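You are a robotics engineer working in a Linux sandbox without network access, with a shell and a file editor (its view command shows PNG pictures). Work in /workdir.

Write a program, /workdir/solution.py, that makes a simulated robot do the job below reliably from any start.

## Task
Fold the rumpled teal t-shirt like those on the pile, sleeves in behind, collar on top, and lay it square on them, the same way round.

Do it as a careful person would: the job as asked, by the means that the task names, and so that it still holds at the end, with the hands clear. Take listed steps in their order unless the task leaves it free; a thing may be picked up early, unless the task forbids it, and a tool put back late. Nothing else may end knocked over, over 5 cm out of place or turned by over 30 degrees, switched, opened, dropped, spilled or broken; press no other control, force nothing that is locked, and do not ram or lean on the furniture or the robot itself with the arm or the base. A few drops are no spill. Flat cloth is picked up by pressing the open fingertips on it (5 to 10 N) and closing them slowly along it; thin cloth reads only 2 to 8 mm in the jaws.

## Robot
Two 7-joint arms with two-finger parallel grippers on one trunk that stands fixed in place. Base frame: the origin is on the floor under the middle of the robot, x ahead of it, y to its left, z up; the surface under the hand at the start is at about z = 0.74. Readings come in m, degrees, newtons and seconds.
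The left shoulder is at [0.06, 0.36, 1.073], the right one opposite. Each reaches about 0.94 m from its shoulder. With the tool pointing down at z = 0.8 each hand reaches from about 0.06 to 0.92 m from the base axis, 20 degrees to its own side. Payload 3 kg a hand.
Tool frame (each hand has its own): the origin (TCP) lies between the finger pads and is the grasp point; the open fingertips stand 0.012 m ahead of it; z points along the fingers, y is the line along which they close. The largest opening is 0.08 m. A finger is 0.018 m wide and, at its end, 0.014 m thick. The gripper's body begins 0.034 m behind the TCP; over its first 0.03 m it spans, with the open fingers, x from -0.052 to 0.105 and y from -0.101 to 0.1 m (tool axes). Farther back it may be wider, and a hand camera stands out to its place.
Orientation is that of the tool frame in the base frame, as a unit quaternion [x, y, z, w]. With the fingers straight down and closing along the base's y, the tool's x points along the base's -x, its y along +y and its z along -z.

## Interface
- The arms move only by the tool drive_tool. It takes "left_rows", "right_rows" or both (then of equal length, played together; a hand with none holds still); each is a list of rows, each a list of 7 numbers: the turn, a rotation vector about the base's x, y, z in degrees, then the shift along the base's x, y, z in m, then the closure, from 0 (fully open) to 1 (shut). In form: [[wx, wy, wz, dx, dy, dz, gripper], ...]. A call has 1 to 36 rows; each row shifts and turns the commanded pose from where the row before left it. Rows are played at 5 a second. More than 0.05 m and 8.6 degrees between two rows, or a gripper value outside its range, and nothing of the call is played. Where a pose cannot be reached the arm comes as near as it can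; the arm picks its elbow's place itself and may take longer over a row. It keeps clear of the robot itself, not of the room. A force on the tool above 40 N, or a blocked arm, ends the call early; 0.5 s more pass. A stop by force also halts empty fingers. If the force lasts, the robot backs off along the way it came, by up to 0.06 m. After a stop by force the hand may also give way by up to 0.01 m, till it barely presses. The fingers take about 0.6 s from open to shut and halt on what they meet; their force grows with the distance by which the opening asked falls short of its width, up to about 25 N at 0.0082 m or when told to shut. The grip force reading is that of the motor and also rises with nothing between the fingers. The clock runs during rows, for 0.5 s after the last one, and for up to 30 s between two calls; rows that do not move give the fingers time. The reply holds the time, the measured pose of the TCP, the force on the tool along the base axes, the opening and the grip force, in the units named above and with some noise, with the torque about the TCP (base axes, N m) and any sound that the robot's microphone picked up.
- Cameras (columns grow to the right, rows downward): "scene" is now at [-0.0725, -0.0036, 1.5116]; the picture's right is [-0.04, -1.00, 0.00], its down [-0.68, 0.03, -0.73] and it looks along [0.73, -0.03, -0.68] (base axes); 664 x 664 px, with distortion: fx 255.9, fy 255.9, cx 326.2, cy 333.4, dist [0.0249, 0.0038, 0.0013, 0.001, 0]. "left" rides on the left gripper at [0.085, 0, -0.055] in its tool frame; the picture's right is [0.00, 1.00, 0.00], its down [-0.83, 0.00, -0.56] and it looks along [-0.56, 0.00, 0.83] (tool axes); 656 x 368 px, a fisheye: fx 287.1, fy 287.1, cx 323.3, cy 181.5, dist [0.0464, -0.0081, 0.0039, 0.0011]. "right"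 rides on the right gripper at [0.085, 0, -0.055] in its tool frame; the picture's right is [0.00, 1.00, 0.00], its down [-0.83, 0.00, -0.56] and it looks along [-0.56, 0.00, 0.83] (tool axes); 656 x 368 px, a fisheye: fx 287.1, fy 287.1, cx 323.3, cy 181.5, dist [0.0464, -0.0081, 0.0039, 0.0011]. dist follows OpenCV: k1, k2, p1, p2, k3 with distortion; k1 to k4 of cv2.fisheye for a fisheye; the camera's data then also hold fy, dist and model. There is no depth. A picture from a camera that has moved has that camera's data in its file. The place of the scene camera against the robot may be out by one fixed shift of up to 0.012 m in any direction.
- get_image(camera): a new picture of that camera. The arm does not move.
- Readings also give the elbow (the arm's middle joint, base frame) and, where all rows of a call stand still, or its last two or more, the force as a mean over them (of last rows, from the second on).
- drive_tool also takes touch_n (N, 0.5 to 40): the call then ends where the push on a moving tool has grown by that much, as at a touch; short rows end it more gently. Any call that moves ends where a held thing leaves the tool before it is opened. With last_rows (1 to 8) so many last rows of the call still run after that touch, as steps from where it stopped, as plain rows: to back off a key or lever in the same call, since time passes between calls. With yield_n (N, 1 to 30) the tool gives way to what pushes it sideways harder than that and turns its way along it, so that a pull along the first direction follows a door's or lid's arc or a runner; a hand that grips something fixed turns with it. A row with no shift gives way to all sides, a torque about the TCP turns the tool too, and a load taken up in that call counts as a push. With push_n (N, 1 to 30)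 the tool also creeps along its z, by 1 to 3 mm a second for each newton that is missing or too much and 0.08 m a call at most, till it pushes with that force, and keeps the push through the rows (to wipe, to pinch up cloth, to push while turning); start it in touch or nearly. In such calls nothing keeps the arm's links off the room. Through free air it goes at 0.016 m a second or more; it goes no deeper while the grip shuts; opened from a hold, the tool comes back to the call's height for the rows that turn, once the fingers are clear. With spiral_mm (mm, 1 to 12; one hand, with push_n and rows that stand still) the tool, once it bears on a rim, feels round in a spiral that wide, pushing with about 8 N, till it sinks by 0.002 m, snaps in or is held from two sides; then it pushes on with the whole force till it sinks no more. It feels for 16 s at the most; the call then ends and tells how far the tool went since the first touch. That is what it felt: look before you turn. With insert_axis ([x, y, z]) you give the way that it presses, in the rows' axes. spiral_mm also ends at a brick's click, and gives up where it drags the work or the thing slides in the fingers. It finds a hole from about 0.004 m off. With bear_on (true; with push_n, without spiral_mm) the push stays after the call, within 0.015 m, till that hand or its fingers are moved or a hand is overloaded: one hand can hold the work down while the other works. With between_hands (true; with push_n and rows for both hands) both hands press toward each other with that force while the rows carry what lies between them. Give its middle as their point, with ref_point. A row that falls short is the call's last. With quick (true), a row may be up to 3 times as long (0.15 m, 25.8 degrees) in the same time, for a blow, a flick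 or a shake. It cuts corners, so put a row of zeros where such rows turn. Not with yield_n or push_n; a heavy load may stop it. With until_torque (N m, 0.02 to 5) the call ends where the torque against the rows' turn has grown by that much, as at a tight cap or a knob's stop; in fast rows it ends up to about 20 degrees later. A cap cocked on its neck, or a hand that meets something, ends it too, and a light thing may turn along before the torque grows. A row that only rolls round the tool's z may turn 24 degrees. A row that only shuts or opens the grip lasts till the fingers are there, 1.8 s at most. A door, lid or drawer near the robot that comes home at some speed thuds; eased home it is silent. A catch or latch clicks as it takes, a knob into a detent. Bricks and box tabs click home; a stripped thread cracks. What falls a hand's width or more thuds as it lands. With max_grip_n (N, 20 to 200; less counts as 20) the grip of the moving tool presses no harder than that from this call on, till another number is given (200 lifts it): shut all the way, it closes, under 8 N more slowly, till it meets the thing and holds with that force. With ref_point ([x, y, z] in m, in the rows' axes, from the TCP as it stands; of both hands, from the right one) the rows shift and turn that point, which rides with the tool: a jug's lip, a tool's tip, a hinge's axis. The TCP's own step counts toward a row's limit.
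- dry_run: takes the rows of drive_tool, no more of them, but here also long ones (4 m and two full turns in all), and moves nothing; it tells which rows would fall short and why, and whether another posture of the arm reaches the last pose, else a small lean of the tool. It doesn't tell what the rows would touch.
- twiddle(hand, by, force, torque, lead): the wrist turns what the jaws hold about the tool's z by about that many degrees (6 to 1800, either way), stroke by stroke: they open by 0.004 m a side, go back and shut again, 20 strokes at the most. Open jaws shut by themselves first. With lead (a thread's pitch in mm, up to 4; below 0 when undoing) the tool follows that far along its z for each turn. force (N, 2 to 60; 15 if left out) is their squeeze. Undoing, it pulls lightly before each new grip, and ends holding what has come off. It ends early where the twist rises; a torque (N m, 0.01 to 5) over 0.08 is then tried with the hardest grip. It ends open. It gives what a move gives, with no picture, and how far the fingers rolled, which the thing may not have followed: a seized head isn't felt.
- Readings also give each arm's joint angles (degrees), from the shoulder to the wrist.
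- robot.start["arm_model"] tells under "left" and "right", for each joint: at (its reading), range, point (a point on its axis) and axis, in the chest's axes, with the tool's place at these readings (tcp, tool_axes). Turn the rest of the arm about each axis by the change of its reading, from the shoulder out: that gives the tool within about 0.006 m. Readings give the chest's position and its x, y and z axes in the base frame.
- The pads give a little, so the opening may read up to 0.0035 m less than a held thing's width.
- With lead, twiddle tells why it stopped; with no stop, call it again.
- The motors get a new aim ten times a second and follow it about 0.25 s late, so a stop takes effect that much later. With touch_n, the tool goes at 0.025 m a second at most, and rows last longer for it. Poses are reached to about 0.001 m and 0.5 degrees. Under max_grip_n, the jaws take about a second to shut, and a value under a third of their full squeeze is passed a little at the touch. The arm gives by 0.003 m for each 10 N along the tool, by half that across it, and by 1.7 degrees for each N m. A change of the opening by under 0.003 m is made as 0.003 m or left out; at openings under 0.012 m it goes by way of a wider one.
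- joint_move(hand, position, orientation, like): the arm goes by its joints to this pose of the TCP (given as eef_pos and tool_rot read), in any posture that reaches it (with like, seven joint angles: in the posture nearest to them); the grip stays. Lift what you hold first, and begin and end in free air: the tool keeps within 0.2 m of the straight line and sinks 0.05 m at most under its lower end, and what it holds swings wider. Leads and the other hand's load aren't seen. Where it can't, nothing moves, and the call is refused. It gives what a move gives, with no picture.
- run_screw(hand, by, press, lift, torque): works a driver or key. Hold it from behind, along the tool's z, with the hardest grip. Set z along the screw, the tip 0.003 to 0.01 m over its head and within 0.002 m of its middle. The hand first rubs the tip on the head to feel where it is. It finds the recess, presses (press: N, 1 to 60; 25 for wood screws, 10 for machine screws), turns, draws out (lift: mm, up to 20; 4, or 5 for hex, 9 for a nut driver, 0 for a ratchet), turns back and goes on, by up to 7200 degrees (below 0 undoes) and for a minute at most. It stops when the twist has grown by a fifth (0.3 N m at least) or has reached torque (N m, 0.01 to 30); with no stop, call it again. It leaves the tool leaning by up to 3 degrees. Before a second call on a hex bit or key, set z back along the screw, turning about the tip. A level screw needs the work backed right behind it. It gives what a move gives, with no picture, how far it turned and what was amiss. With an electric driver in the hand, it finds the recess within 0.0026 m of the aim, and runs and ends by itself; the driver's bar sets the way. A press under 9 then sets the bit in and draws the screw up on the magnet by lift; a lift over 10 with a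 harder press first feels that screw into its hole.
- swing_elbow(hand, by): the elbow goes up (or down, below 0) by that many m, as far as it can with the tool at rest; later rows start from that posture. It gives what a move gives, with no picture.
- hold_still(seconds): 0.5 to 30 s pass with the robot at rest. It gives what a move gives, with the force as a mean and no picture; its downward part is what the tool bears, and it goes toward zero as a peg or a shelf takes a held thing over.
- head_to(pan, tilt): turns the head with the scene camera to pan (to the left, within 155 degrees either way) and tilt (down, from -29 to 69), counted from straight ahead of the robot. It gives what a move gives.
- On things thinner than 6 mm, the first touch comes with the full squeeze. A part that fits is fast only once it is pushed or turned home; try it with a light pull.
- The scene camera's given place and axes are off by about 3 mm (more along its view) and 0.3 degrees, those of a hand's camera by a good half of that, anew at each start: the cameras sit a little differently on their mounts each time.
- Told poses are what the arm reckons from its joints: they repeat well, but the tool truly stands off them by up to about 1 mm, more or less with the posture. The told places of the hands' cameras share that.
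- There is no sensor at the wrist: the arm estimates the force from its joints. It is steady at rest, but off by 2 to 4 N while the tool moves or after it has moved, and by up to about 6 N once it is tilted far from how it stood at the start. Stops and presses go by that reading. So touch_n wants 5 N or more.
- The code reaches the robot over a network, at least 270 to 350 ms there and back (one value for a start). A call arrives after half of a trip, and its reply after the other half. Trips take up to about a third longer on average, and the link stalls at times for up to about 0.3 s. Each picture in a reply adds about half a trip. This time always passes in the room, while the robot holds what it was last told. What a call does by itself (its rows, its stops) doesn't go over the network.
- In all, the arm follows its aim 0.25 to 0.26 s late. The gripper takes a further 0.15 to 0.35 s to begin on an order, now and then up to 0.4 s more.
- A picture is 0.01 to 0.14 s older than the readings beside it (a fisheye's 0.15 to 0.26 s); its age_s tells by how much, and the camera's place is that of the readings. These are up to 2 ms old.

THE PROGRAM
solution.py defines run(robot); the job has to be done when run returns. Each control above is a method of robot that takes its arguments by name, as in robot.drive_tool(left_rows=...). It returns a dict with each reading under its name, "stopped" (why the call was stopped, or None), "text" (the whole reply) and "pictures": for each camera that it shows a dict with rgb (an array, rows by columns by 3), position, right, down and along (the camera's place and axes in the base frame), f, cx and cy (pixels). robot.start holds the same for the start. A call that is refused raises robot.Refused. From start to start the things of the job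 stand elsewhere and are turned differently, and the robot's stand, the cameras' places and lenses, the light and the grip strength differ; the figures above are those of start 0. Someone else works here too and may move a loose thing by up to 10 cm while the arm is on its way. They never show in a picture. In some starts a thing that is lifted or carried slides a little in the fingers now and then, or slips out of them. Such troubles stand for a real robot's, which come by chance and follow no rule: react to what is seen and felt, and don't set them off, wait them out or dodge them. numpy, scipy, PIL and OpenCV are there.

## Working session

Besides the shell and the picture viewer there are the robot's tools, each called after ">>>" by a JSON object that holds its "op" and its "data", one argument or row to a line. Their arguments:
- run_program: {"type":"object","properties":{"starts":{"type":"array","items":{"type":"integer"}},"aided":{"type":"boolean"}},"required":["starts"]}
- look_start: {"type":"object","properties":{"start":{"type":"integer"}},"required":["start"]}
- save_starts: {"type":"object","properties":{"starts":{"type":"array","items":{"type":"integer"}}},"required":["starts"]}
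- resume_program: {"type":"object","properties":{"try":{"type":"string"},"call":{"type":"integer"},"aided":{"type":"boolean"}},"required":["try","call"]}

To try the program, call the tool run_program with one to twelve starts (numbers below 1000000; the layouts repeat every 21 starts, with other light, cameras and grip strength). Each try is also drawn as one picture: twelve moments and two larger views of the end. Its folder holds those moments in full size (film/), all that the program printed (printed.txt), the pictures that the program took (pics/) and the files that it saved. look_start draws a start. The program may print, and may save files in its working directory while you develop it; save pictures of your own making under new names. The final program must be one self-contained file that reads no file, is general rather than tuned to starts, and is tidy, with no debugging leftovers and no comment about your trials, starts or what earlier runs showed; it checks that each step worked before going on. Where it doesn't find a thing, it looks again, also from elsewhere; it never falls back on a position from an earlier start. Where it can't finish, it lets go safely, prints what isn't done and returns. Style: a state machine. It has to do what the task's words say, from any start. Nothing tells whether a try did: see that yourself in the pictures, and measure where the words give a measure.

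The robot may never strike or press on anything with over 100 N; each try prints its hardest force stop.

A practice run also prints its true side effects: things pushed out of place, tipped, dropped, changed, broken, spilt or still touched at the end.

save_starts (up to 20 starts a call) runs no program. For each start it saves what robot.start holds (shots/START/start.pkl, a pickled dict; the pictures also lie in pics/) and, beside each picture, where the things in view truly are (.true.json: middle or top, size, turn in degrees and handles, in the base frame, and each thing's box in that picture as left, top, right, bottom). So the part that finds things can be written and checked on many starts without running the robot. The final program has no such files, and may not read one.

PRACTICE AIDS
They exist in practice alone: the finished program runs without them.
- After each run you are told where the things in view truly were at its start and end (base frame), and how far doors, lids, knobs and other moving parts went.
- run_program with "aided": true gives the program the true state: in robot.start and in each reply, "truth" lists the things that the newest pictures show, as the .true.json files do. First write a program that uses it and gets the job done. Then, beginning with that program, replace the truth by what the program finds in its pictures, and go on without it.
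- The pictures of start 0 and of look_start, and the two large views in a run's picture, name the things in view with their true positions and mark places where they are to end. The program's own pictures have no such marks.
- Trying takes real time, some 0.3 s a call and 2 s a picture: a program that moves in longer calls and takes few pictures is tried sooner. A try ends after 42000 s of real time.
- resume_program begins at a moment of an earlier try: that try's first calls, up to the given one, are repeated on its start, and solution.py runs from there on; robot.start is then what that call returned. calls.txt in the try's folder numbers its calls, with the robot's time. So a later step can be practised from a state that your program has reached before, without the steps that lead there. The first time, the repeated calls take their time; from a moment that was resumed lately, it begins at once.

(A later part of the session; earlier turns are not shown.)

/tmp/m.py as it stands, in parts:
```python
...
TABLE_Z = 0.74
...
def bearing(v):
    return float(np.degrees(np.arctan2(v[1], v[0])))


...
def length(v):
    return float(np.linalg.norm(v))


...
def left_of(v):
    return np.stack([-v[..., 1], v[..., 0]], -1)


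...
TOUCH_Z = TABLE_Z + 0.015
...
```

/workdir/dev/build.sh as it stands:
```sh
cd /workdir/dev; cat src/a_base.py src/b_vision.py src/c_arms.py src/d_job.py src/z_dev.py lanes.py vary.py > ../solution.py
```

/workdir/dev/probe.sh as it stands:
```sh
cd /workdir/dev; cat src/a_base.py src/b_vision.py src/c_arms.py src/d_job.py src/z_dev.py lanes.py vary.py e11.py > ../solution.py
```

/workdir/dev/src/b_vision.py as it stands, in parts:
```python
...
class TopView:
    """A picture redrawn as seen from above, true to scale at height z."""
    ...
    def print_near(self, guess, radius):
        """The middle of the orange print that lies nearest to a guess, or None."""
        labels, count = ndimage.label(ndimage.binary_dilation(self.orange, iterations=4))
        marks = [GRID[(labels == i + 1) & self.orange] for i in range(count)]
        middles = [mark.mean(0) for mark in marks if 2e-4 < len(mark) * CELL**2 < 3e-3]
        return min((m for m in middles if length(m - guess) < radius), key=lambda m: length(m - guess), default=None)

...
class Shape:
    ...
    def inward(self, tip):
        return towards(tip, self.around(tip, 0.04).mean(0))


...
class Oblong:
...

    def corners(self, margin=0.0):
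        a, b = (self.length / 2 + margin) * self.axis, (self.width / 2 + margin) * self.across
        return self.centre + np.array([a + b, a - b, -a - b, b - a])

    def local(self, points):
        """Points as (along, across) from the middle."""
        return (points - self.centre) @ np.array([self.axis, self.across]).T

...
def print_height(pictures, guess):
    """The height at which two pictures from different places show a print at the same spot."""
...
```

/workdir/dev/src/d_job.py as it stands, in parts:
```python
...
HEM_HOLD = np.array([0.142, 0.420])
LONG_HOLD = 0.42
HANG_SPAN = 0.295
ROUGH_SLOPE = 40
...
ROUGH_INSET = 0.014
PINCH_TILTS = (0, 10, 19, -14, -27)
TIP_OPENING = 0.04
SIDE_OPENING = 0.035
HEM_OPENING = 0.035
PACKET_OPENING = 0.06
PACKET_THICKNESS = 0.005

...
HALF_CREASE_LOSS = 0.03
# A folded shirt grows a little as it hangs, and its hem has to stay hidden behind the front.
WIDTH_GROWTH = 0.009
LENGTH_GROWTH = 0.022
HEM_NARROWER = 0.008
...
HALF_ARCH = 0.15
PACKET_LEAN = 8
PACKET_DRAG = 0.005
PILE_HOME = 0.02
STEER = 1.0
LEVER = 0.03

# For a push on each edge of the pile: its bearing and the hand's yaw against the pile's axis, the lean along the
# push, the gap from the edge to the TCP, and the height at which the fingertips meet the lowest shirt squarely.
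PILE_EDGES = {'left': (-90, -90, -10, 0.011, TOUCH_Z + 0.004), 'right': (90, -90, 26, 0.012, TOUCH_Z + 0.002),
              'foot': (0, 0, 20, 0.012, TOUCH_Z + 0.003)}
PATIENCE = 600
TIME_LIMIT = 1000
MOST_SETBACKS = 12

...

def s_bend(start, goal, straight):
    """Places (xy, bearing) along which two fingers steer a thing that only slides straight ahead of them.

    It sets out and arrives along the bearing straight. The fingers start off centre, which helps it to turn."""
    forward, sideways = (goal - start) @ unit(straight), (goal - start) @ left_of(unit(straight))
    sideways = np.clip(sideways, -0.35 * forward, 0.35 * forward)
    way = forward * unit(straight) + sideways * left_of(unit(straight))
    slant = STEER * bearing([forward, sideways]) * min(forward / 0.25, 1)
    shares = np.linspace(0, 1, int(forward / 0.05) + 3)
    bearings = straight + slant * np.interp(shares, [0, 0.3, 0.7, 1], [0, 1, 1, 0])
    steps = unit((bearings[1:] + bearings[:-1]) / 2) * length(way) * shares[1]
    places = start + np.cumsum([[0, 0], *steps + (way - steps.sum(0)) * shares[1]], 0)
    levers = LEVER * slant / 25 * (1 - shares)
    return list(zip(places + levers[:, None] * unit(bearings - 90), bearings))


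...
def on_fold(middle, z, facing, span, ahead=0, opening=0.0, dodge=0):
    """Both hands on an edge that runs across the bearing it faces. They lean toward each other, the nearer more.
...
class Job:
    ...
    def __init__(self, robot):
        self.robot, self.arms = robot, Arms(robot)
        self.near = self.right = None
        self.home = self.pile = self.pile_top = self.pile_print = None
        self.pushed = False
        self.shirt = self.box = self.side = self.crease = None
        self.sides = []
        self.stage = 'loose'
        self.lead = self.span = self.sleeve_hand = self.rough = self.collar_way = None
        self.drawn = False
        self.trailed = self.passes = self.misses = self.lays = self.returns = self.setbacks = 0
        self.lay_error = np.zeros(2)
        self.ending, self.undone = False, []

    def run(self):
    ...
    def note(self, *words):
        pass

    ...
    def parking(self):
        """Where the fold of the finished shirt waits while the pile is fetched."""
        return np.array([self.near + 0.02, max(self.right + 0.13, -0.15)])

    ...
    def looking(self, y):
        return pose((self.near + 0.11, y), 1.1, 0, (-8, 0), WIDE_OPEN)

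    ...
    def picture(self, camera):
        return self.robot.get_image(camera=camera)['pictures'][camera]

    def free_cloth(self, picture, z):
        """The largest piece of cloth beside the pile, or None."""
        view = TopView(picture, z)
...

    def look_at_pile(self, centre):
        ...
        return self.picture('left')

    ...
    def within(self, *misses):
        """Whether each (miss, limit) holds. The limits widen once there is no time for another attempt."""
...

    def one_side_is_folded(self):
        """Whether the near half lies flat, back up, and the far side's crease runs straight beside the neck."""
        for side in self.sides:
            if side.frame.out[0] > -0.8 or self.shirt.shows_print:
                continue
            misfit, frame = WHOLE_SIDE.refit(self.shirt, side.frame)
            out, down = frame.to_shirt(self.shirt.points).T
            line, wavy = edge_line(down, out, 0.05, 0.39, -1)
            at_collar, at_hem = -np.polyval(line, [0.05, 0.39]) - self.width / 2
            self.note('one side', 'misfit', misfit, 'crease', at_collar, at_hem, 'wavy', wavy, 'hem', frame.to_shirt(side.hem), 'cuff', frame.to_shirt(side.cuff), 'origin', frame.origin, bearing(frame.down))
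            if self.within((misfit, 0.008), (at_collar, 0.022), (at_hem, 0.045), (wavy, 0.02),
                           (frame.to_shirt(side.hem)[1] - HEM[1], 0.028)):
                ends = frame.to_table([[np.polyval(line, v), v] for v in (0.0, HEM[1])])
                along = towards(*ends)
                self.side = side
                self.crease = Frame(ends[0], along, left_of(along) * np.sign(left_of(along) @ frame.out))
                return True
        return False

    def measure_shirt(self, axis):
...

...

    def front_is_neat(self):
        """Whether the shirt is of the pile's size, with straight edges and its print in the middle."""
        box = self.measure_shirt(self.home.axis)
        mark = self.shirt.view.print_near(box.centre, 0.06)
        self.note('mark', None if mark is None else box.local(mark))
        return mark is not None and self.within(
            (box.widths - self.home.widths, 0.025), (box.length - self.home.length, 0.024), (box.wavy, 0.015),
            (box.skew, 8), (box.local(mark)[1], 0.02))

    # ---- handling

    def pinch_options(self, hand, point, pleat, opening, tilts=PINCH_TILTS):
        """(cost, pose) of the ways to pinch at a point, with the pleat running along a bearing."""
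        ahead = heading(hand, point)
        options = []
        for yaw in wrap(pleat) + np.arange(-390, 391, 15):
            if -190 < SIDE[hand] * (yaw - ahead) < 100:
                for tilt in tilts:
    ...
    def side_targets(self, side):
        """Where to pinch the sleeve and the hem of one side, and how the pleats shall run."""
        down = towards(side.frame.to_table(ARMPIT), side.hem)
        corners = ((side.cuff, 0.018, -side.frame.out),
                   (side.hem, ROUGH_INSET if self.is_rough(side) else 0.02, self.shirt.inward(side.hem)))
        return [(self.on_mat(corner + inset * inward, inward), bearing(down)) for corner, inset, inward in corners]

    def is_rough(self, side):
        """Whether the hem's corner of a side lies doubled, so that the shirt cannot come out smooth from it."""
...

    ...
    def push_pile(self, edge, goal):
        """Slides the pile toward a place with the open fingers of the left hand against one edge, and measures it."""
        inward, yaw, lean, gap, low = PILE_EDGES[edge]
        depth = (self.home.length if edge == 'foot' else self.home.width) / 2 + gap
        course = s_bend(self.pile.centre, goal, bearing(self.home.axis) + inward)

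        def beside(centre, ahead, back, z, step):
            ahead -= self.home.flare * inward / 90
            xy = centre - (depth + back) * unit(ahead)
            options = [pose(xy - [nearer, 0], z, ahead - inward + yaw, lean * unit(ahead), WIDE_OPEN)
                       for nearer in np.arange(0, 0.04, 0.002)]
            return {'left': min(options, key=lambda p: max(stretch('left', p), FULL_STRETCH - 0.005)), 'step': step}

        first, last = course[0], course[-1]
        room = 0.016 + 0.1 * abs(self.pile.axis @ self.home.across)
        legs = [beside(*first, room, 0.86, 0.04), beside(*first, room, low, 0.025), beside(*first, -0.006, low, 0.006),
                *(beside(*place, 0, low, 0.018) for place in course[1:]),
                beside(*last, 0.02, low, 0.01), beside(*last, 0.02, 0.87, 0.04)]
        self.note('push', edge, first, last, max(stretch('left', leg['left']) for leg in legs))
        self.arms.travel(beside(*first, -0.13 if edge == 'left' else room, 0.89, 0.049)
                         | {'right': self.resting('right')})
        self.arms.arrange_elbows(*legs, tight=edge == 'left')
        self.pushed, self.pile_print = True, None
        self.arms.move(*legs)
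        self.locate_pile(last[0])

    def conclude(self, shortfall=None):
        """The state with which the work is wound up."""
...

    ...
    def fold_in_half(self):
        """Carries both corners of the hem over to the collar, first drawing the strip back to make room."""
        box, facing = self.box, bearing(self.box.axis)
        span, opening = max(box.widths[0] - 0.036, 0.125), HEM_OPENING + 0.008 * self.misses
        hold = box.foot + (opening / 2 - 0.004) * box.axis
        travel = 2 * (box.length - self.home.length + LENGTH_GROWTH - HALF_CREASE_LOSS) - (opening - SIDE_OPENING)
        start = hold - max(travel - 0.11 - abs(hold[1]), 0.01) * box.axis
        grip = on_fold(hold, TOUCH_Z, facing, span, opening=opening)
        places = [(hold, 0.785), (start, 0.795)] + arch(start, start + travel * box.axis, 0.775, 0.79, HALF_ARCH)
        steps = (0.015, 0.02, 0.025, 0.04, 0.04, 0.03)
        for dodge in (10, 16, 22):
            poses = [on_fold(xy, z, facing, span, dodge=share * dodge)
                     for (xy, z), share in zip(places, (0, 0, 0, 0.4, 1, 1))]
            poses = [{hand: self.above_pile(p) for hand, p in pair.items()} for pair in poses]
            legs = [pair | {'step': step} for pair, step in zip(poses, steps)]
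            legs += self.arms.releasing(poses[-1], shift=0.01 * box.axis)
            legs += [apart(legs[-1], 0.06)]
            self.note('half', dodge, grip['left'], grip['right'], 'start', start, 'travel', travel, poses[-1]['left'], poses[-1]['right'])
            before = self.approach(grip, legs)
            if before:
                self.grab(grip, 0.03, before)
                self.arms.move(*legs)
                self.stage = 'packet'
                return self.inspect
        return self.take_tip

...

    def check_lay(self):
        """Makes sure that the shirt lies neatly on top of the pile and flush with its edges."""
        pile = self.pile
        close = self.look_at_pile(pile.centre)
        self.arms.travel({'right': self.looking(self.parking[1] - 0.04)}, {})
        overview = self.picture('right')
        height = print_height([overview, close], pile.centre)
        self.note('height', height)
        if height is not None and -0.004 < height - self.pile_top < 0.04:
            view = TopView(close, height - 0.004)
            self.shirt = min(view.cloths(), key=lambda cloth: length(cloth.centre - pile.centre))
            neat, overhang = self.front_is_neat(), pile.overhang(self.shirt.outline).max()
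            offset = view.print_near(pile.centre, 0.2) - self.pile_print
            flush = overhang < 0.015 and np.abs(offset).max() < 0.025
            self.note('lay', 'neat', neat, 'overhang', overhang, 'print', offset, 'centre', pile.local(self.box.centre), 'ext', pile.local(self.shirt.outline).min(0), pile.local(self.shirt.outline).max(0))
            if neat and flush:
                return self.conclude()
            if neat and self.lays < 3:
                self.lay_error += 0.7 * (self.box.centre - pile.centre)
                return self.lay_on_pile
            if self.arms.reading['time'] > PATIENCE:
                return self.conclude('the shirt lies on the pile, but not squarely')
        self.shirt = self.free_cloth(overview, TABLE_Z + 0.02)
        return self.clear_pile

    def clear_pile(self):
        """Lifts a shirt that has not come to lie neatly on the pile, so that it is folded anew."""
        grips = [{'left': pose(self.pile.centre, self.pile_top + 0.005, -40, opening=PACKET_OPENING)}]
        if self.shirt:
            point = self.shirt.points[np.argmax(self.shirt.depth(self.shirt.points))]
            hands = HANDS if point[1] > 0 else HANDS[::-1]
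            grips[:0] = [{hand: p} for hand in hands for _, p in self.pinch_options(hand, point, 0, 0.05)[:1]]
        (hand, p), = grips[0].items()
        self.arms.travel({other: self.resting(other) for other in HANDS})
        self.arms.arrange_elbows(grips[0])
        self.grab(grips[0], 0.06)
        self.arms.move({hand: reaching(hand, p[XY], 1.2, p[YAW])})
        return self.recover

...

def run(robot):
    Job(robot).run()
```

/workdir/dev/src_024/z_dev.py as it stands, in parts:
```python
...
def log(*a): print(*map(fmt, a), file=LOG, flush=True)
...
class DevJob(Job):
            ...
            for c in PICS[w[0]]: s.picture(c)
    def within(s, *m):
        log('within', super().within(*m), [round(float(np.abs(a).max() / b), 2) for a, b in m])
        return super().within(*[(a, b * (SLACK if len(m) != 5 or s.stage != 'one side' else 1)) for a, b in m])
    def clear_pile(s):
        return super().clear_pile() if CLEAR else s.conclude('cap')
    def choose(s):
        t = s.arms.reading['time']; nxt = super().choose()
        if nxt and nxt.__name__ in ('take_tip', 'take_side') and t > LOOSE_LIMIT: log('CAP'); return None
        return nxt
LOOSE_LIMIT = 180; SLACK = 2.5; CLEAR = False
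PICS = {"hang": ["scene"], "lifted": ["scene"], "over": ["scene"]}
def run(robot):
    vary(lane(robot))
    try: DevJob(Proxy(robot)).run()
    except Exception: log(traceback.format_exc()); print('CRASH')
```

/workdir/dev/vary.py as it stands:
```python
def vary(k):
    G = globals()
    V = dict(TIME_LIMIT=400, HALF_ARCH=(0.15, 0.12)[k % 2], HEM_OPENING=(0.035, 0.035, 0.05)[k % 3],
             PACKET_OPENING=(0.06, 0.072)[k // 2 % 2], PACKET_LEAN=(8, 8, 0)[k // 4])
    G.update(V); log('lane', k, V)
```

View /workdir/dev/o.png

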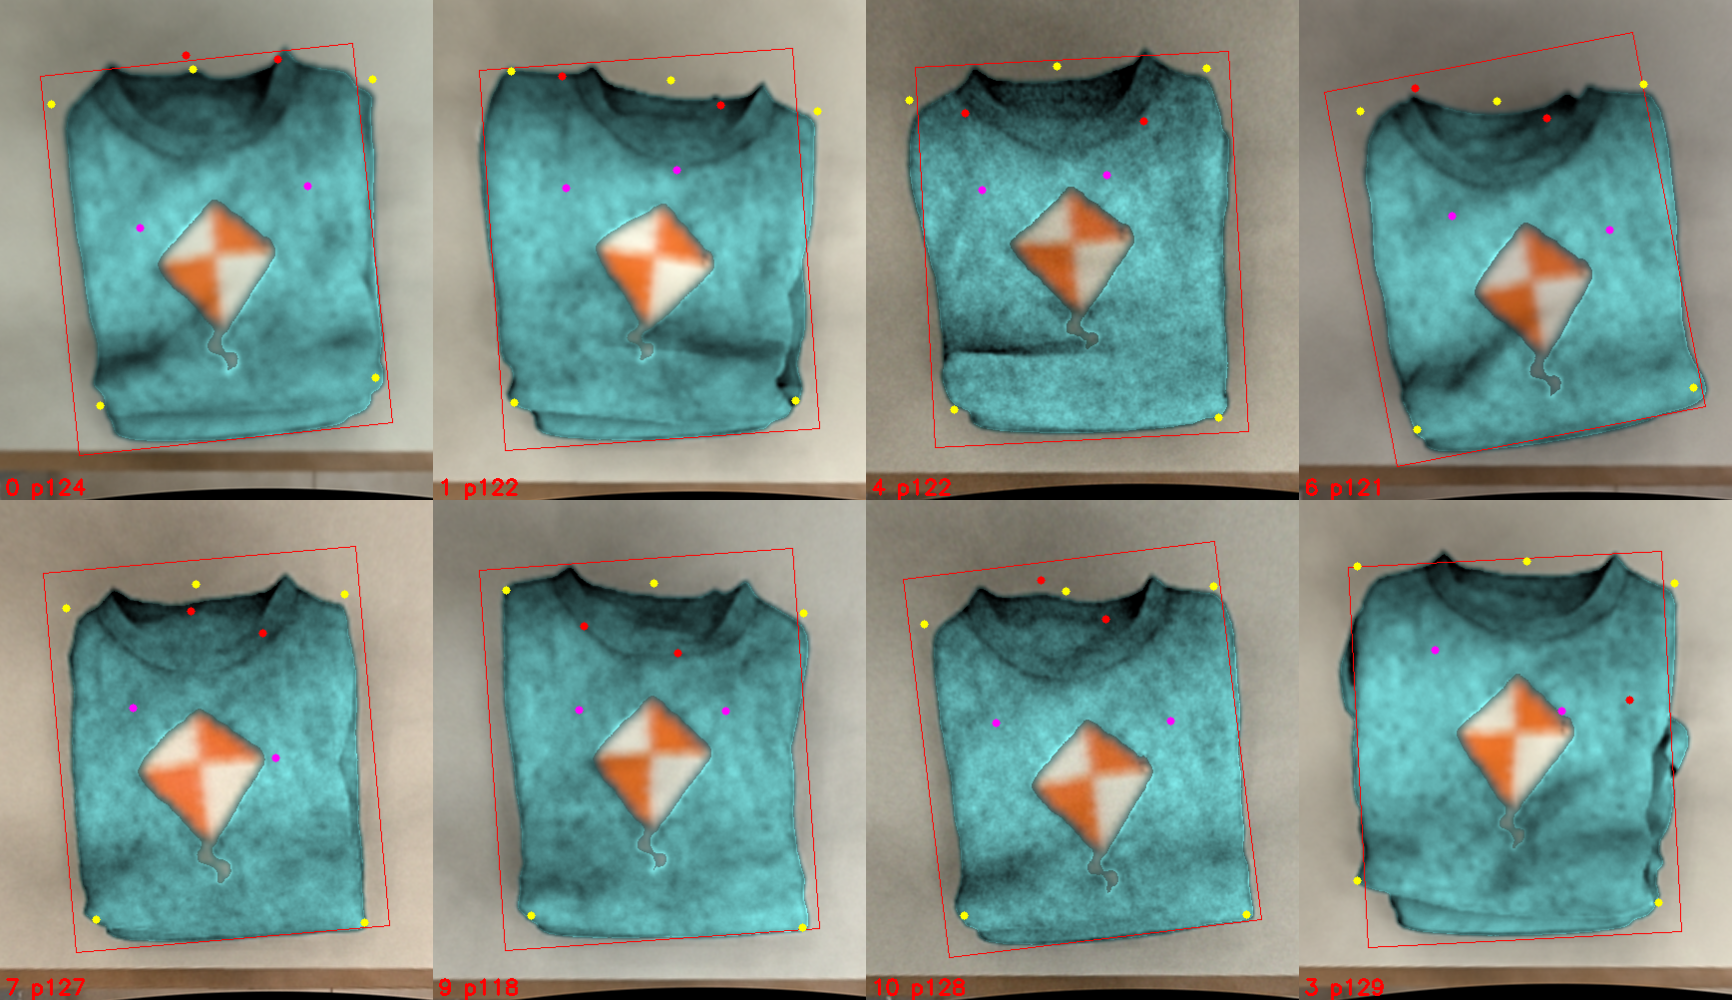

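```bash
cd /workdir/dev; python3 - <<'E'
p='src/d_job.py'; s=open(p).read()
def rep(a,b):
    global s
    assert s.count(a)==1,(s.count(a),a); s=s.replace(a,b)
rep("PACKET_OPENING = 0.06\n","PACKET_OPENING = 0.072\n")
rep("WIDTH_GROWTH = 0.009\nLENGTH_GROWTH = 0.022","WIDTH_GROWTH = 0.005\nLENGTH_GROWTH = 0.007")
rep("PACKET_LEAN = 8\n","PACKET_LEAN = 0\n")
rep("PILE_HOME = 0.02\nSTEER = 1.0\nLEVER = 0.03\n","PILE_HOME = 0.028\n")
rep("LONG_HOLD = 0.42\n","PRINT_BELOW_COLLAR = 0.11\nLONG_HOLD = 0.42\n")
a=s.index("# For a push on each edge"); b=s.index("PATIENCE = 600")
s=s[:a]+'''
# For a push on each edge of the pile: its bearing and the hand's yaw against the pile's axis, the lean along the
# push, the height at which the fingertips meet the lowest shirt squarely, and how hard the pile has to be steered.
PILE_EDGES = {'left': (-90, -90, -10, TOUCH_Z + 0.004, 0.9), 'right': (90, -90, 26, TOUCH_Z + 0.002, 1.2),
              'foot': (0, 0, 20, TOUCH_Z + 0.003, 1.0)}

'''.lstrip('\n')+s[b:]
rep("def s_bend(start, goal, straight):","def s_bend(start, goal, straight, steering):")
rep("slant = STEER * bearing","slant = steering * bearing")
rep("levers = LEVER * slant / 25 * (1 - shares)","levers = 0.0012 * slant * (1 - shares)")
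rep("inward, yaw, lean, gap, low = PILE_EDGES[edge]","inward, yaw, lean, low, steering = PILE_EDGES[edge]")
rep("/ 2 + gap\n        course = s_bend(self.pile.centre, goal, bearing(self.home.axis) + inward)","/ 2 + 0.012\n        course = s_bend(self.pile.centre, goal, bearing(self.home.axis) + inward, steering)")
rep("self.shirt = self.box = self.side = self.crease = None","self.shirt = self.box = self.mark = self.side = self.crease = None")
rep('''            if self.within((misfit, 0.008), (at_collar, 0.022), (at_hem, 0.045), (wavy, 0.02),
''','''            if self.within((misfit, 0.008), (at_collar, 0.022), (at_hem - at_collar, 0.029), (wavy, 0.02),
''')
a=s.index("    def front_is_neat(self):"); b=s.index("    # ---- handling")
s=s[:a]+'''    def front_is_neat(self):
        """Whether the shirt is of the pile's size, with straight edges, its print in the middle and its hem hidden."""
        box = self.measure_shirt(self.home.axis)
        mark = self.shirt.view.print_near(box.centre, 0.06)
        if mark is None:
            return False
        self.mark = along, across = box.local(mark)
        self.note('mark', self.mark)
        return self.within((box.widths - self.home.widths, 0.022), (box.length - self.home.length - 0.002, 0.019),
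                           (box.wavy, 0.013), (box.skew, 12), (across, 0.018),
                           (box.length / 2 - along - PRINT_BELOW_COLLAR, 0.018))

'''+s[b:]
rep('''        corners = ((side.cuff, 0.018, -side.frame.out),
                   (side.hem, ROUGH_INSET if self.is_rough(side) else 0.02, self.shirt.inward(side.hem)))
''','''        hem_inset = ROUGH_INSET + 0.012 * self.misses if self.is_rough(side) else 0.02 + 0.005 * self.misses
        corners = ((side.cuff, 0.018 + 0.004 * self.misses, -side.frame.out),
                   (side.hem, hem_inset, self.shirt.inward(side.hem)))
''')
rep('''        span, opening = max(box.widths[0] - 0.036, 0.125), HEM_OPENING + 0.008 * self.misses
        hold = box.foot + (opening / 2 - 0.004) * box.axis
        travel = 2 * (box.length - self.home.length + LENGTH_GROWTH - HALF_CREASE_LOSS) - (opening - SIDE_OPENING)
''','''        span, deeper = max(box.widths[0] - 0.036, 0.125), 0.005 * self.misses
        hold = box.foot + (SIDE_OPENING / 2 - 0.004 + deeper) * box.axis
        travel = 2 * (box.length - self.home.length + LENGTH_GROWTH - HALF_CREASE_LOSS - deeper)
''')
rep("grip = on_fold(hold, TOUCH_Z, facing, span, opening=opening)","grip = on_fold(hold, TOUCH_Z, facing, span, opening=SIDE_OPENING)")
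rep("HEM_OPENING = 0.035\n","")
rep("TIP_OPENING = 0.04\n","TIP_OPENING = 0.04\n")
a=s.index("    def check_lay(self):"); b=s.index("    def clear_pile(self):")
s=s[:a]+'''    def check_lay(self):
        """Makes sure that the shirt lies on top of the pile and flush with its edges.

        Shirt and pile share one silhouette, so it is the print that tells where the shirt itself lies."""
        pile = self.pile
        close = self.look_at_pile(pile.centre)
        self.arms.travel({'right': self.looking(self.parking[1] - 0.04)}, {})
        overview = self.picture('right')
        height = print_height([overview, close], pile.centre)
        mark = None if height is None else TopView(close, height).print_near(pile.centre, 0.1)
        cloths = TopView(close, self.pile_top + 0.012).cloths()
        self.note('height', height)
        if mark is not None and cloths and -0.004 < height - self.pile_top < 0.06:
            both = min(cloths, key=lambda cloth: length(cloth.centre - pile.centre))
            overhang = max(pile.overhang(both.outline).max(), 0)
            error = mark - self.mark @ [pile.axis, pile.across] - pile.centre
            self.note('lay', 'overhang', overhang, 'error', error, 'ext', pile.local(both.outline).min(0), pile.local(both.outline).max(0))
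            if overhang < 0.016 and np.abs(error).max() < 0.017:
                return self.conclude()
            if overhang < 0.06 and length(error) < 0.05 and self.lays < 3:
                self.box.put(pile.centre + error, pile.axis)
                self.lay_error += 0.7 * error
                return self.lay_on_pile
            if self.arms.reading['time'] > PATIENCE:
                return self.conclude('the shirt lies on the pile, but not flush with its edges')
        self.shirt = self.free_cloth(overview, TABLE_Z + 0.02)
        return self.clear_pile

'''+s[b:]
open(p,'w').write(s)
p='src/b_vision.py'; s=open(p).read()
rep('''    def corners(self, margin=0.0):''','''    def put(self, centre, axis):
        self.centre, self.axis, self.across = centre, axis, left_of(axis)
        self.foot = centre - axis * self.length / 2

    def corners(self, margin=0.0):''')
open(p,'w').write(s)
E
sed -n 1,60p src/d_job.py; sed -n 60,200p fake2.py | cut -c1-260
```

```text
# ---------------------------------------------------------------- the job

CUFF_HOLD = np.array([0.233, 0.122])
HEM_HOLD = np.array([0.142, 0.420])
PRINT_BELOW_COLLAR = 0.11
LONG_HOLD = 0.42
HANG_SPAN = 0.295
ROUGH_SLOPE = 40
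ROUGH_DRIFT = 0.06
ROUGH_INSET = 0.014
PINCH_TILTS = (0, 10, 19, -14, -27)
TIP_OPENING = 0.04
SIDE_OPENING = 0.035
PACKET_OPENING = 0.072
PACKET_THICKNESS = 0.005

# How far a crease forms short of the middle of the way that the held edge travels.
SLEEVE_CREASE_LOSS = {'left': 0.002, 'right': 0.014}
HEM_CREASE_LOSS = 0.012
NEAR_CREASE_LOSS = 0.019
HALF_CREASE_LOSS = 0.03

# A folded shirt grows a little as it hangs, and its hem has to stay hidden behind the front.
WIDTH_GROWTH = 0.005
LENGTH_GROWTH = 0.007
HEM_NARROWER = 0.008
FOLD_SPRING = 0.02

HALF_ARCH = 0.15
PACKET_LEAN = 0
PACKET_DRAG = 0.005
PILE_HOME = 0.028

# For a push on each edge of the pile: its bearing and the hand's yaw against the pile's axis, the lean along the
# push, the height at which the fingertips meet the lowest shirt squarely, and how hard the pile has to be steered.
PILE_EDGES = {'left': (-90, -90, -10, TOUCH_Z + 0.004, 0.9), 'right': (90, -90, 26, TOUCH_Z + 0.002, 1.2),
              'foot': (0, 0, 20, TOUCH_Z + 0.003, 1.0)}

PATIENCE = 600
TIME_LIMIT = 1000
MOST_SETBACKS = 12


def arch(start, end, z_start, z_end, height):
    """Places (xy, z) over which a held edge is turned from start to end."""
    return [(start + share * (end - start), z_start + share * (z_end - z_start) + rise * height)
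            for share, rise in ((0.15, 0.5), (0.5, 1.0), (0.8, 0.5), (1.0, 0.0))]


def s_bend(start, goal, straight, steering):
    """Places (xy, bearing) along which two fingers steer a thing that only slides straight ahead of them.

    It sets out and arrives along the bearing straight. The fingers start off centre, which helps it to turn."""
    forward, sideways = (goal - start) @ unit(straight), (goal - start) @ left_of(unit(straight))
    sideways = np.clip(sideways, -0.35 * forward, 0.35 * forward)
    way = forward * unit(straight) + sideways * left_of(unit(straight))
    slant = steering * bearing([forward, sideways]) * min(forward / 0.25, 1)
    shares = np.linspace(0, 1, int(forward / 0.05) + 3)
    bearings = straight + slant * np.interp(shares, [0, 0.3, 0.7, 1], [0, 1, 1, 0])
    steps = unit((bearings[1:] + bearings[:-1]) / 2) * length(way) * shares[1]
                ax=R.apply([0,0,1]); lean=np.degrees(np.arccos(min(1,-ax[2])))*ax[:2]/max(1e-9,np.linalg.norm(ax[:2]))
                yaw=ns['bearing']((ns['leaning'](lean).inv()*R).apply([-1,0,0])); s.yaw[h]+=ns['wrap'](yaw-s.yaw[h])
                P[h]=q=ns['pose'](p[:2],p[2],s.yaw[h],lean)
                if not rows: continue
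                jq=ARM[h].step(np.radians(s.st[h+'_joint angles']),p,R.as_matrix()); s.st[h+'_joint angles']=np.degrees(jq).tolist(); x,_,JP,_=ARM[h].fk(jq); s.st[h+'_elbow']=JP[3].tolist()
                if np.linalg.norm(x-p)>0.006: s.warn('IK',h,np.round(q,3),np.round(np.degrees(jq)),round(np.linalg.norm(x-p),3))
                if h=='left' and J and J.home is not None:
                    py=J.home.centre[1]; hx=J.home.centre[0]+0.011-0.373; e=JP[3]; seg=e+np.linspace(0,1,24)[:,None]*(JP[5]-e); near=seg[np.abs(seg[:,0]-hx)<0.03]
                    m=min(py+0.10-0.13-e[1], np.hypot(max(0,abs(e[0]-hx)-0.065),max(0,py+0.04-0.13-e[1]))+min(0,py+0.04-0.13-e[1])*(abs(e[0]-hx)<0.065), py+0.04-0.09-near[:,1].max(initial=-1))
                    if m<s.gap.get(s.state,(9,))[0]: s.gap[s.state]=(round(float(m),3),np.round(e[:2],2).tolist(),np.round(p,2).tolist(),round(np.degrees(jq[2])))
                sp=ns['stretch'](h,q)
                if sp>0.708: s.warn('REACH',h,round(sp,3),np.round(q,3))
                if not -205<ns['SIDE'][h]*(q[3]-ns['heading'](h,q[:2]))<115: s.warn('YAW',h,np.round(q,3))
                body=p+R.apply([[x,y,z] for x,y in((.105,.03),(.105,-.03),(-.04,.1),(-.04,-.1),(.03,.1),(.03,-.1)) for z in (-.034,)]+[[x,y,-.2] for x,y in((.07,0),(-.07,0),(0,.07),(0,-.07))])
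                if J and J.pile is not None:
                    if (body[body[:,0]>J.near-0.03][:,2]<0.743).any(): s.warn('TABLE',h,np.round(q,3),round(body[:,2].min(),3))
                    if ((body[:,0]<J.near+0.0)&(body[:,1]>(J.home or J.pile).centre[1]+0.05)).any(): s.warn('DOOR',h,np.round(q,3))
                    if not J.clear_of_pile(q): s.warn('PILE',h,np.round(q,3))
            if ns['clearance'](P)<0.11: s.warn('CLOSE','',round(ns['clearance'](P),3),np.round(P['left'],2),np.round(P['right'],2))
            s.st['time']+=0.2
            if stop: break
        for h in cur: s.st[h+'_eef_pos']=cur[h][0].tolist(); s.st[h+'_tool_rot']=cur[h][1].as_quat().tolist()
        s.st['time']+=0.9; s.st['stopped']=stop
        return dict(s.st)
def scripted(f,ns):
    J=f.job; H=ns['HALF_SHIRT']; whole=np.vstack([H,H[::-1]*[-1,1]]); lo=ns['left_of']; tw=ns['towards']
    if f.state=='trail':
        a=J.arms.aim[J.lead][:2]; d=tw(a,np.array([J.near+0.06,J.middle-0.19*ns['SIDE'][J.lead]])); L=0.36 if J.trailed<1+f.k%2 else 0.46
        return [np.array([a,a+d*L/2+lo(d)*.06,a+d*L,a+d*L/2-lo(d)*.06])]
    if f.prev=='draw_nearer':
        a=f.rel['left']; return [np.array([a+[0,-.02],a+[.05,.15],a+[0,.22],a+[-.1,.15]])]
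    if f.prev=='spread':
        h='left' if f.k//2%2 else 'right'; a,b=f.rel[h],f.rel[ns['OTHER'][h]]
        A,B=np.array([.142,.42]),np.array([-.233,.122]); d=tw(A,B); loc=np.c_[(whole-A)@d,(whole-A)@lo(d)]
        e=tw(a,b); n=lo(e)*-np.sign(lo(e)[0]); out=[]
        for sg in (1,-1):
            Q=loc*[1,sg]; C=[]
            for p,q in zip(Q,np.roll(Q,-1,0)):
                if p[1]>=0: C.append(p)
                if p[1]*q[1]<0: C.append(p+(q-p)*p[1]/(p[1]-q[1]))
            C=np.array(C); out.append(a+C[:,:1]*e+C[:,1:]*n)
        return out
    if f.prev=='fold_far_side' or f.state=='fold_far_side':
        sl=J.sleeve_hand; e=ns['SIDE'][sl]; c=max(J.near+0.225,0.76); y=f.rel.get(sl,np.zeros(2))[1]+e*0.124
        w=whole.copy(); w[:,0]=np.minimum(w[:,0],0.0925)
        return [np.c_[c+w[:,0],y-e*w[:,1]]]
    if J.stage in('turned','laid'):
        a=J.home.axis; c=lo(a)*0.088; p=J.parking if J.stage=='turned' else J.pile.foot+(0.02*a if J.lays==1 and f.k%4==1 else 0)
        f.mark=p+0.095*a
        return [np.array([p+c,p-c,p-c+0.22*a,p+c+0.22*a])]
    e=J.collar_way; hy=f.hem=(f.rel['right' if e>0 else 'left'][1]-e*0.014) if f.prev=='fold_near_side' else f.hem; x=max(J.near+0.012,0.545)+0.083
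    w=whole.copy(); w[:,0]=np.clip(w[:,0],-0.083,0.083)
    if f.prev=='fold_in_half': w[:,1]=np.minimum(w[:,1],0.206); hy=f.rel['left'][1]-e*0.41
    return [np.c_[x+w[:,0],hy+e*(0.434-w[:,1])]]
os.makedirs('/tmp/fk',exist_ok=True); os.chdir('/tmp/fk')
for k in map(int,sys.argv[2:]):
    ns={}; exec(compile(open(SRC).read(),'solution.py','exec'),ns); f=Fake(k,ns); f.state=f.prev=None
    TV=ns['TopView']; init=TV.__init__
    def fake_init(self,picture,z):
        init(self,picture,z)
        if 'fake' not in picture: return
        self.teal&=False; self.orange&=False; m=np.zeros(self.teal.shape,np.uint8); f.mark=None
        for P in scripted(f,ns): cv2.fillPoly(m,[np.round(ns['to_cells'](P)[:,::-1]).astype(np.int32)],1)
        self.teal|=m>0
        for p in (f.mark, f.job.pile_print if f.job.stage!='laid' else None):
            if p is not None: self.orange|=np.linalg.norm(ns['GRID']-p,axis=-1)<0.02
        if picture['cam']=='scene' and f.k%3==0 and f.flips==1: self.orange|=m>0
    TV.__init__=fake_init; f.flips=0
    DJ=ns['DevJob']; note=DJ.note; ph=ns['print_height']
    def flp(s,place):
        import copy
        s.look_at_pile(place); p=copy.copy(s.pile); d=place-p.centre; p.centre=p.centre+d; p.foot=p.foot+d; s.pile=p; s.pile_print=p.centre-[0.019,0]
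    DJ.locate_pile=flp
    ns['print_height']=lambda pics,g: ph(pics,g) if f.state=='survey' else 0.79
    def nt(s,*w):
        f.job=s
        if w[0]=='state':
            if f.state not in('inspect','choose'): f.prev=f.state
            f.state=w[1]; f.flips+=w[1]=='fold_far_side'
        note(s,*w)
    DJ.note=nt; t=time.process_time(); ns['run'](f); print(k,'time %.0f'%f.st['time'],'cpu %.1f'%(time.process_time()-t),f.state,f.swings,''.join('\n      %s %s'%(k,v) for k,v in f.gap.items() if v[0]<0.035))
    os.system(f'cp log.txt log{k}.txt')
```

```bash
cd /workdir/dev; grep -n "TIP_OPENING" src/*.py; sed -n '/self.trailed += 1/,/def spread/p' src/d_job.py; python3 - <<'E'
s=open('src/z_dev.py').read()
a=s.index("    def within(s, *m):"); b=s.index("def run(robot):")
s=s[:a]+'''    def within(s, *m):
        log('within', super().within(*m), [round(float(np.abs(a).max() / b), 2) for a, b in m])
        if s.stage == 'strip' and TEST.pop('strip', 0): log('FORCED restart'); return False
        return super().within(*[(a, b * (SLACK if s.stage != 'one side' else 1)) for a, b in m])
    def fetch_pile(s):
        nxt = super().fetch_pile(); s.lay_error += TEST.pop('lay', 0); return nxt
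    def conclude(s, shortfall=None):
        if s.stage == 'laid' and TEST.pop('clear', 0): log('FORCED clear'); s.shirt = None; return s.clear_pile
        return super().conclude(shortfall)
    def choose(s):
        t = s.arms.reading['time']; nxt = super().choose()
        if nxt and nxt.__name__ in ('take_tip', 'take_side', 'fold_near_side') and t > LOOSE_LIMIT: log('CAP'); print('CAP'); return None
        return nxt
LOOSE_LIMIT = 400; SLACK = 2.0; TEST = {}; PICS = {}
'''+s[b:]
open('src/z_dev.py','w').write(s)
open('vary.py','w').write('''def vary(k):
    V = dict(PACKET_LEAN=(0, 5)[k % 2], TEST={13: {'lay': np.array([-0.025, 0.0])}, 16: {'lay': np.array([0.01, 0.022])}, 17: {'clear': 1}, 20: {'strip': 1}}.get(k, {}))
    globals().update(V); log('lane', k, V)
''')
s=open('fake2.py').read().replace("f.mark=p+0.095*a","f.mark=p+0.118*a").replace("p-c+0.22*a,p+c+0.22*a","p-c+0.232*a,p+c+0.232*a").replace("np.minimum(w[:,1],0.206)","np.minimum(w[:,1],0.228)").replace("(0.02*a if","(0.025*a if")
open('fake2.py','w').write(s)
E
sh build.sh; python3 fake2.py /workdir/solution.py 0 1 2 3 6 7 2>&1 | cut -c1-200 | grep -v "^      "; grep -h "^carry\|^lay\|^push\|^returned\|Trace" /tmp/fk/log[017].txt | cut -c1-250
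```

```text
src/d_job.py:12:TIP_OPENING = 0.04
src/d_job.py:521:            options = [p for _, p in self.pinch_options(free, point, bearing(inward), TIP_OPENING)
        self.trailed += 1
        for _ in range(3):
            shirt = self.free_cloth(self.picture(free), TABLE_Z + 0.005)
            if shirt is None:
                break
            tip = shirt.farthest_from(end)
            inward = shirt.inward(tip)
            point = self.on_mat(tip + 0.016 * inward, inward)
            options = [p for _, p in self.pinch_options(free, point, bearing(inward), TIP_OPENING)
                       if clearance({lead: aim[lead], free: p}) > 0.2]
            self.note('length', length(point - end))
            poses = next(({free: p} for p in options[:4] if self.get_ready({free: p})), None)
            if poses is None:
                break
            self.arms.move(raised(poses, 0.072), raised(poses, 0.022))
            if self.arms.pinch([free]):
                self.lead, self.span = free, length(point - end)
                return self.spread if self.span > LONG_HOLD or self.trailed >= 4 else self.trail
            self.arms.move(*self.arms.releasing({free: aim[free]}), look, {})
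        return self.recover

    def spread(self):
   0 fold_in_half CLOSE  0.089 [ 0.6  -0.12  0.84  0.   30.    0.    0.  ] [  0.73  -0.12   0.84 180.   -10.    -0.     0.  ]
   0 return_pile PILE left [   0.649    0.098    0.757 -100.023    4.525   25.603    0.   ]
The shirt lies folded on the pile.
0 time 271 cpu 9.7 finish [('survey', 'l', -9), ('fold_near_side', 'l', 1), ('fold_in_half', 'l', -18), ('fetch_pile', 'l', -11), ('fetch_pile', 'l', -49), ('fetch_pile', 'l', 4), ('return_pile', 'l',
   1 fold_in_half CLOSE  0.093 [ 0.56 -0.12  0.84  0.   30.    0.    0.  ] [  0.7   -0.12   0.84 180.   -10.    -0.     0.  ]
   1 return_pile PILE left [  0.639   0.149   0.757 -97.442   3.368  25.781   0.   ]
The shirt lies folded on the pile.
1 time 313 cpu 12.6 finish [('fold_far_side', 'l', 0), ('fetch_pile', 'l', -9), ('fetch_pile', 'l', -52), ('fetch_pile', 'l', 4)] 
   2 fold_in_half CLOSE  0.068 [   0.7     0.19    0.84 -180.    -10.     -0.      0.  ] [ 0.56  0.19  0.84  0.   30.    0.    0.  ]
   2 return_pile PILE left [  0.633   0.092   0.757 -99.39    4.242  25.652   0.   ]
The shirt lies folded on the pile.
2 time 272 cpu 11.7 finish [('survey', 'l', -28), ('take_tip', 'l', 1), ('take_side', 'l', -8), ('fold_in_half', 'r', -49), ('inspect', 'l', 0), ('fetch_pile', 'l', -22), ('fetch_pile', 'l', -52), ('f
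   3 fold_in_half CLOSE  0.101 [   0.7     0.24    0.84 -180.     -7.5    -0.      0.  ] [ 0.56  0.18  0.84 -0.   22.5  -0.    0.  ]
   3 return_pile PILE left [  0.638   0.149   0.757 -97.54    3.412  25.775   0.   ]
The shirt lies folded on the pile.
3 time 300 cpu 12.2 finish [('fold_in_half', 'r', -49), ('inspect', 'l', 0), ('fetch_pile', 'l', 0), ('fetch_pile', 'l', -52), ('fetch_pile', 'l', 4)] 
   6 fold_in_half CLOSE  0.101 [   0.73    0.24    0.84 -180.     -7.5    -0.      0.  ] [ 0.6   0.18  0.84  0.   22.5  -0.    0.  ]
The shirt lies folded on the pile.
6 time 276 cpu 10.1 finish [('fold_in_half', 'r', -45), ('fetch_pile', 'l', -49), ('fetch_pile', 'l', 4)] 
   7 fold_in_half CLOSE  0.065 [   0.73    0.19    0.84 -180.    -10.      0.      0.  ] [ 0.6   0.19  0.84 -0.   30.   -0.    0.  ]
   7 return_pile PILE left [   0.663    0.095    0.757 -100.983    4.953   25.524    0.   ]
The shirt lies folded on the pile.
7 time 292 cpu 12.6 finish [('survey', 'l', -46), ('take_tip', 'l', 1), ('trail', 'l', 0), ('fold_in_half', 'r', -45), ('fetch_pile', 'l', -49), ('fetch_pile', 'l', -4), ('lay_on_pile', 'l', -22), ('r
carry 0 [0.731,-0.065,0.755,-180.0,8.0,0.0,0.072] [0.599,-0.065,0.755,-0.0,30.0,-0.0,0.072] [0.86,-0.081,0.98,-90.245,43.702,-44.095,0.0] [0.86,-0.213,0.98,89.755,7.954,21.487,0.0] foot [0.59,-0.146]
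push left ([0.808,0.485] -90.25) ([0.683,0.154] -90.25) 0.6966
carry 0 [0.619,-0.075,0.755,-90.0,-0.0,-20.0,0.072] [0.619,-0.217,0.755,90.0,0.0,20.0,0.072] [0.84,0.224,1.027,-90.245,5.826,-20.985,0.0] [0.84,0.082,1.027,89.755,29.659,36.819,0.0] foot [0.566,0.155]
lay overhang 0.0006827 error [-0.004,0.001] ext [-0.121,-0.089] [0.113,0.088]
push right ([0.658,0.154] 89.75) ([0.789,0.485] 89.75) 0.6538
returned [0.0,-0.0] 0
carry 0 [0.695,-0.065,0.755,-180.0,-2.0,0.0,0.072] [0.563,-0.065,0.755,-0.0,30.0,-0.0,0.072] [0.812,-0.025,0.98,-89.852,12.171,-23.662,0.0] [0.812,-0.157,0.98,90.148,4.948,19.987,0.0] foot [0.542,-0.092]
push left ([0.755,0.535] -89.85) ([0.665,0.208] -89.85) 0.6626
carry 0 [0.571,-0.021,0.755,-90.0,0.0,-20.0,0.072] [0.571,-0.163,0.755,90.0,-0.0,20.0,0.072] [0.822,0.279,1.026,-89.852,5.052,-20.013,0.0] [0.822,0.137,1.026,90.148,36.771,40.755,0.0] foot [0.548,0.208]
lay overhang 0.0215 error [0.023,-0.0] ext [-0.093,-0.088] [0.139,0.088]
carry 0 [0.601,0.278,0.787,-89.852,0.052,-20.026,0.072] [0.602,0.136,0.787,90.148,-0.052,19.974,0.072] [0.805,0.28,1.026,-89.852,5.052,-20.013,0.0] [0.806,0.138,1.026,90.148,28.239,35.529,0.0] foot [0.532,0.208]
lay overhang 0 error [-0.002,-0.0] ext [-0.117,-0.088] [0.115,0.088]
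push right ([0.646,0.208] 90.15) ([0.741,0.535] 90.15) 0.6104
returned [0.0,0.0] 0
carry 0 [0.601,0.065,0.755,0.0,30.0,0.0,0.072] [0.733,0.065,0.755,180.0,10.0,-0.0,0.072] [0.861,-0.081,0.98,-89.41,45.502,-42.238,0.0] [0.863,-0.213,0.98,90.59,8.729,20.667,0.0] foot [0.592,-0.15]
push left ([0.812,0.439] -89.41) ([0.7,0.15] -89.41) 0.6878
carry 0 [0.62,-0.079,0.755,-89.048,0.335,-20.163,0.072] [0.622,-0.222,0.755,90.952,-0.329,19.831,0.072] [0.857,0.223,1.027,-89.41,9.149,-20.73,0.0] [0.858,0.081,1.027,90.59,39.814,39.277,0.0] foot [0.582,0.149]
lay overhang 0.0008229 error [-0.003,-0.0] ext [-0.12,-0.089] [0.113,0.089]
push right ([0.673,0.15] 90.59) ([0.792,0.438] 90.59) 0.666
returned [0.0,0.0] 0
```

```bash
cd /workdir/dev; rm -rf src_027; cp -r src src_027; sh build.sh; tail -5 ../solution.py | cut -c1-200
```

```text
    v=np.array(list(robot.start['left_eef_pos'])+list(robot.start['right_eef_pos']))
    return min(LANES.items(),key=lambda kv:np.linalg.norm(np.array(kv[0])-v))[1]
def vary(k):
    V = dict(PACKET_LEAN=(0, 5)[k % 2], TEST={13: {'lay': np.array([-0.025, 0.0])}, 16: {'lay': np.array([0.01, 0.022])}, 17: {'clear': 1}, 20: {'strip': 1}}.get(k, {}))
    globals().update(V); log('lane', k, V)
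```

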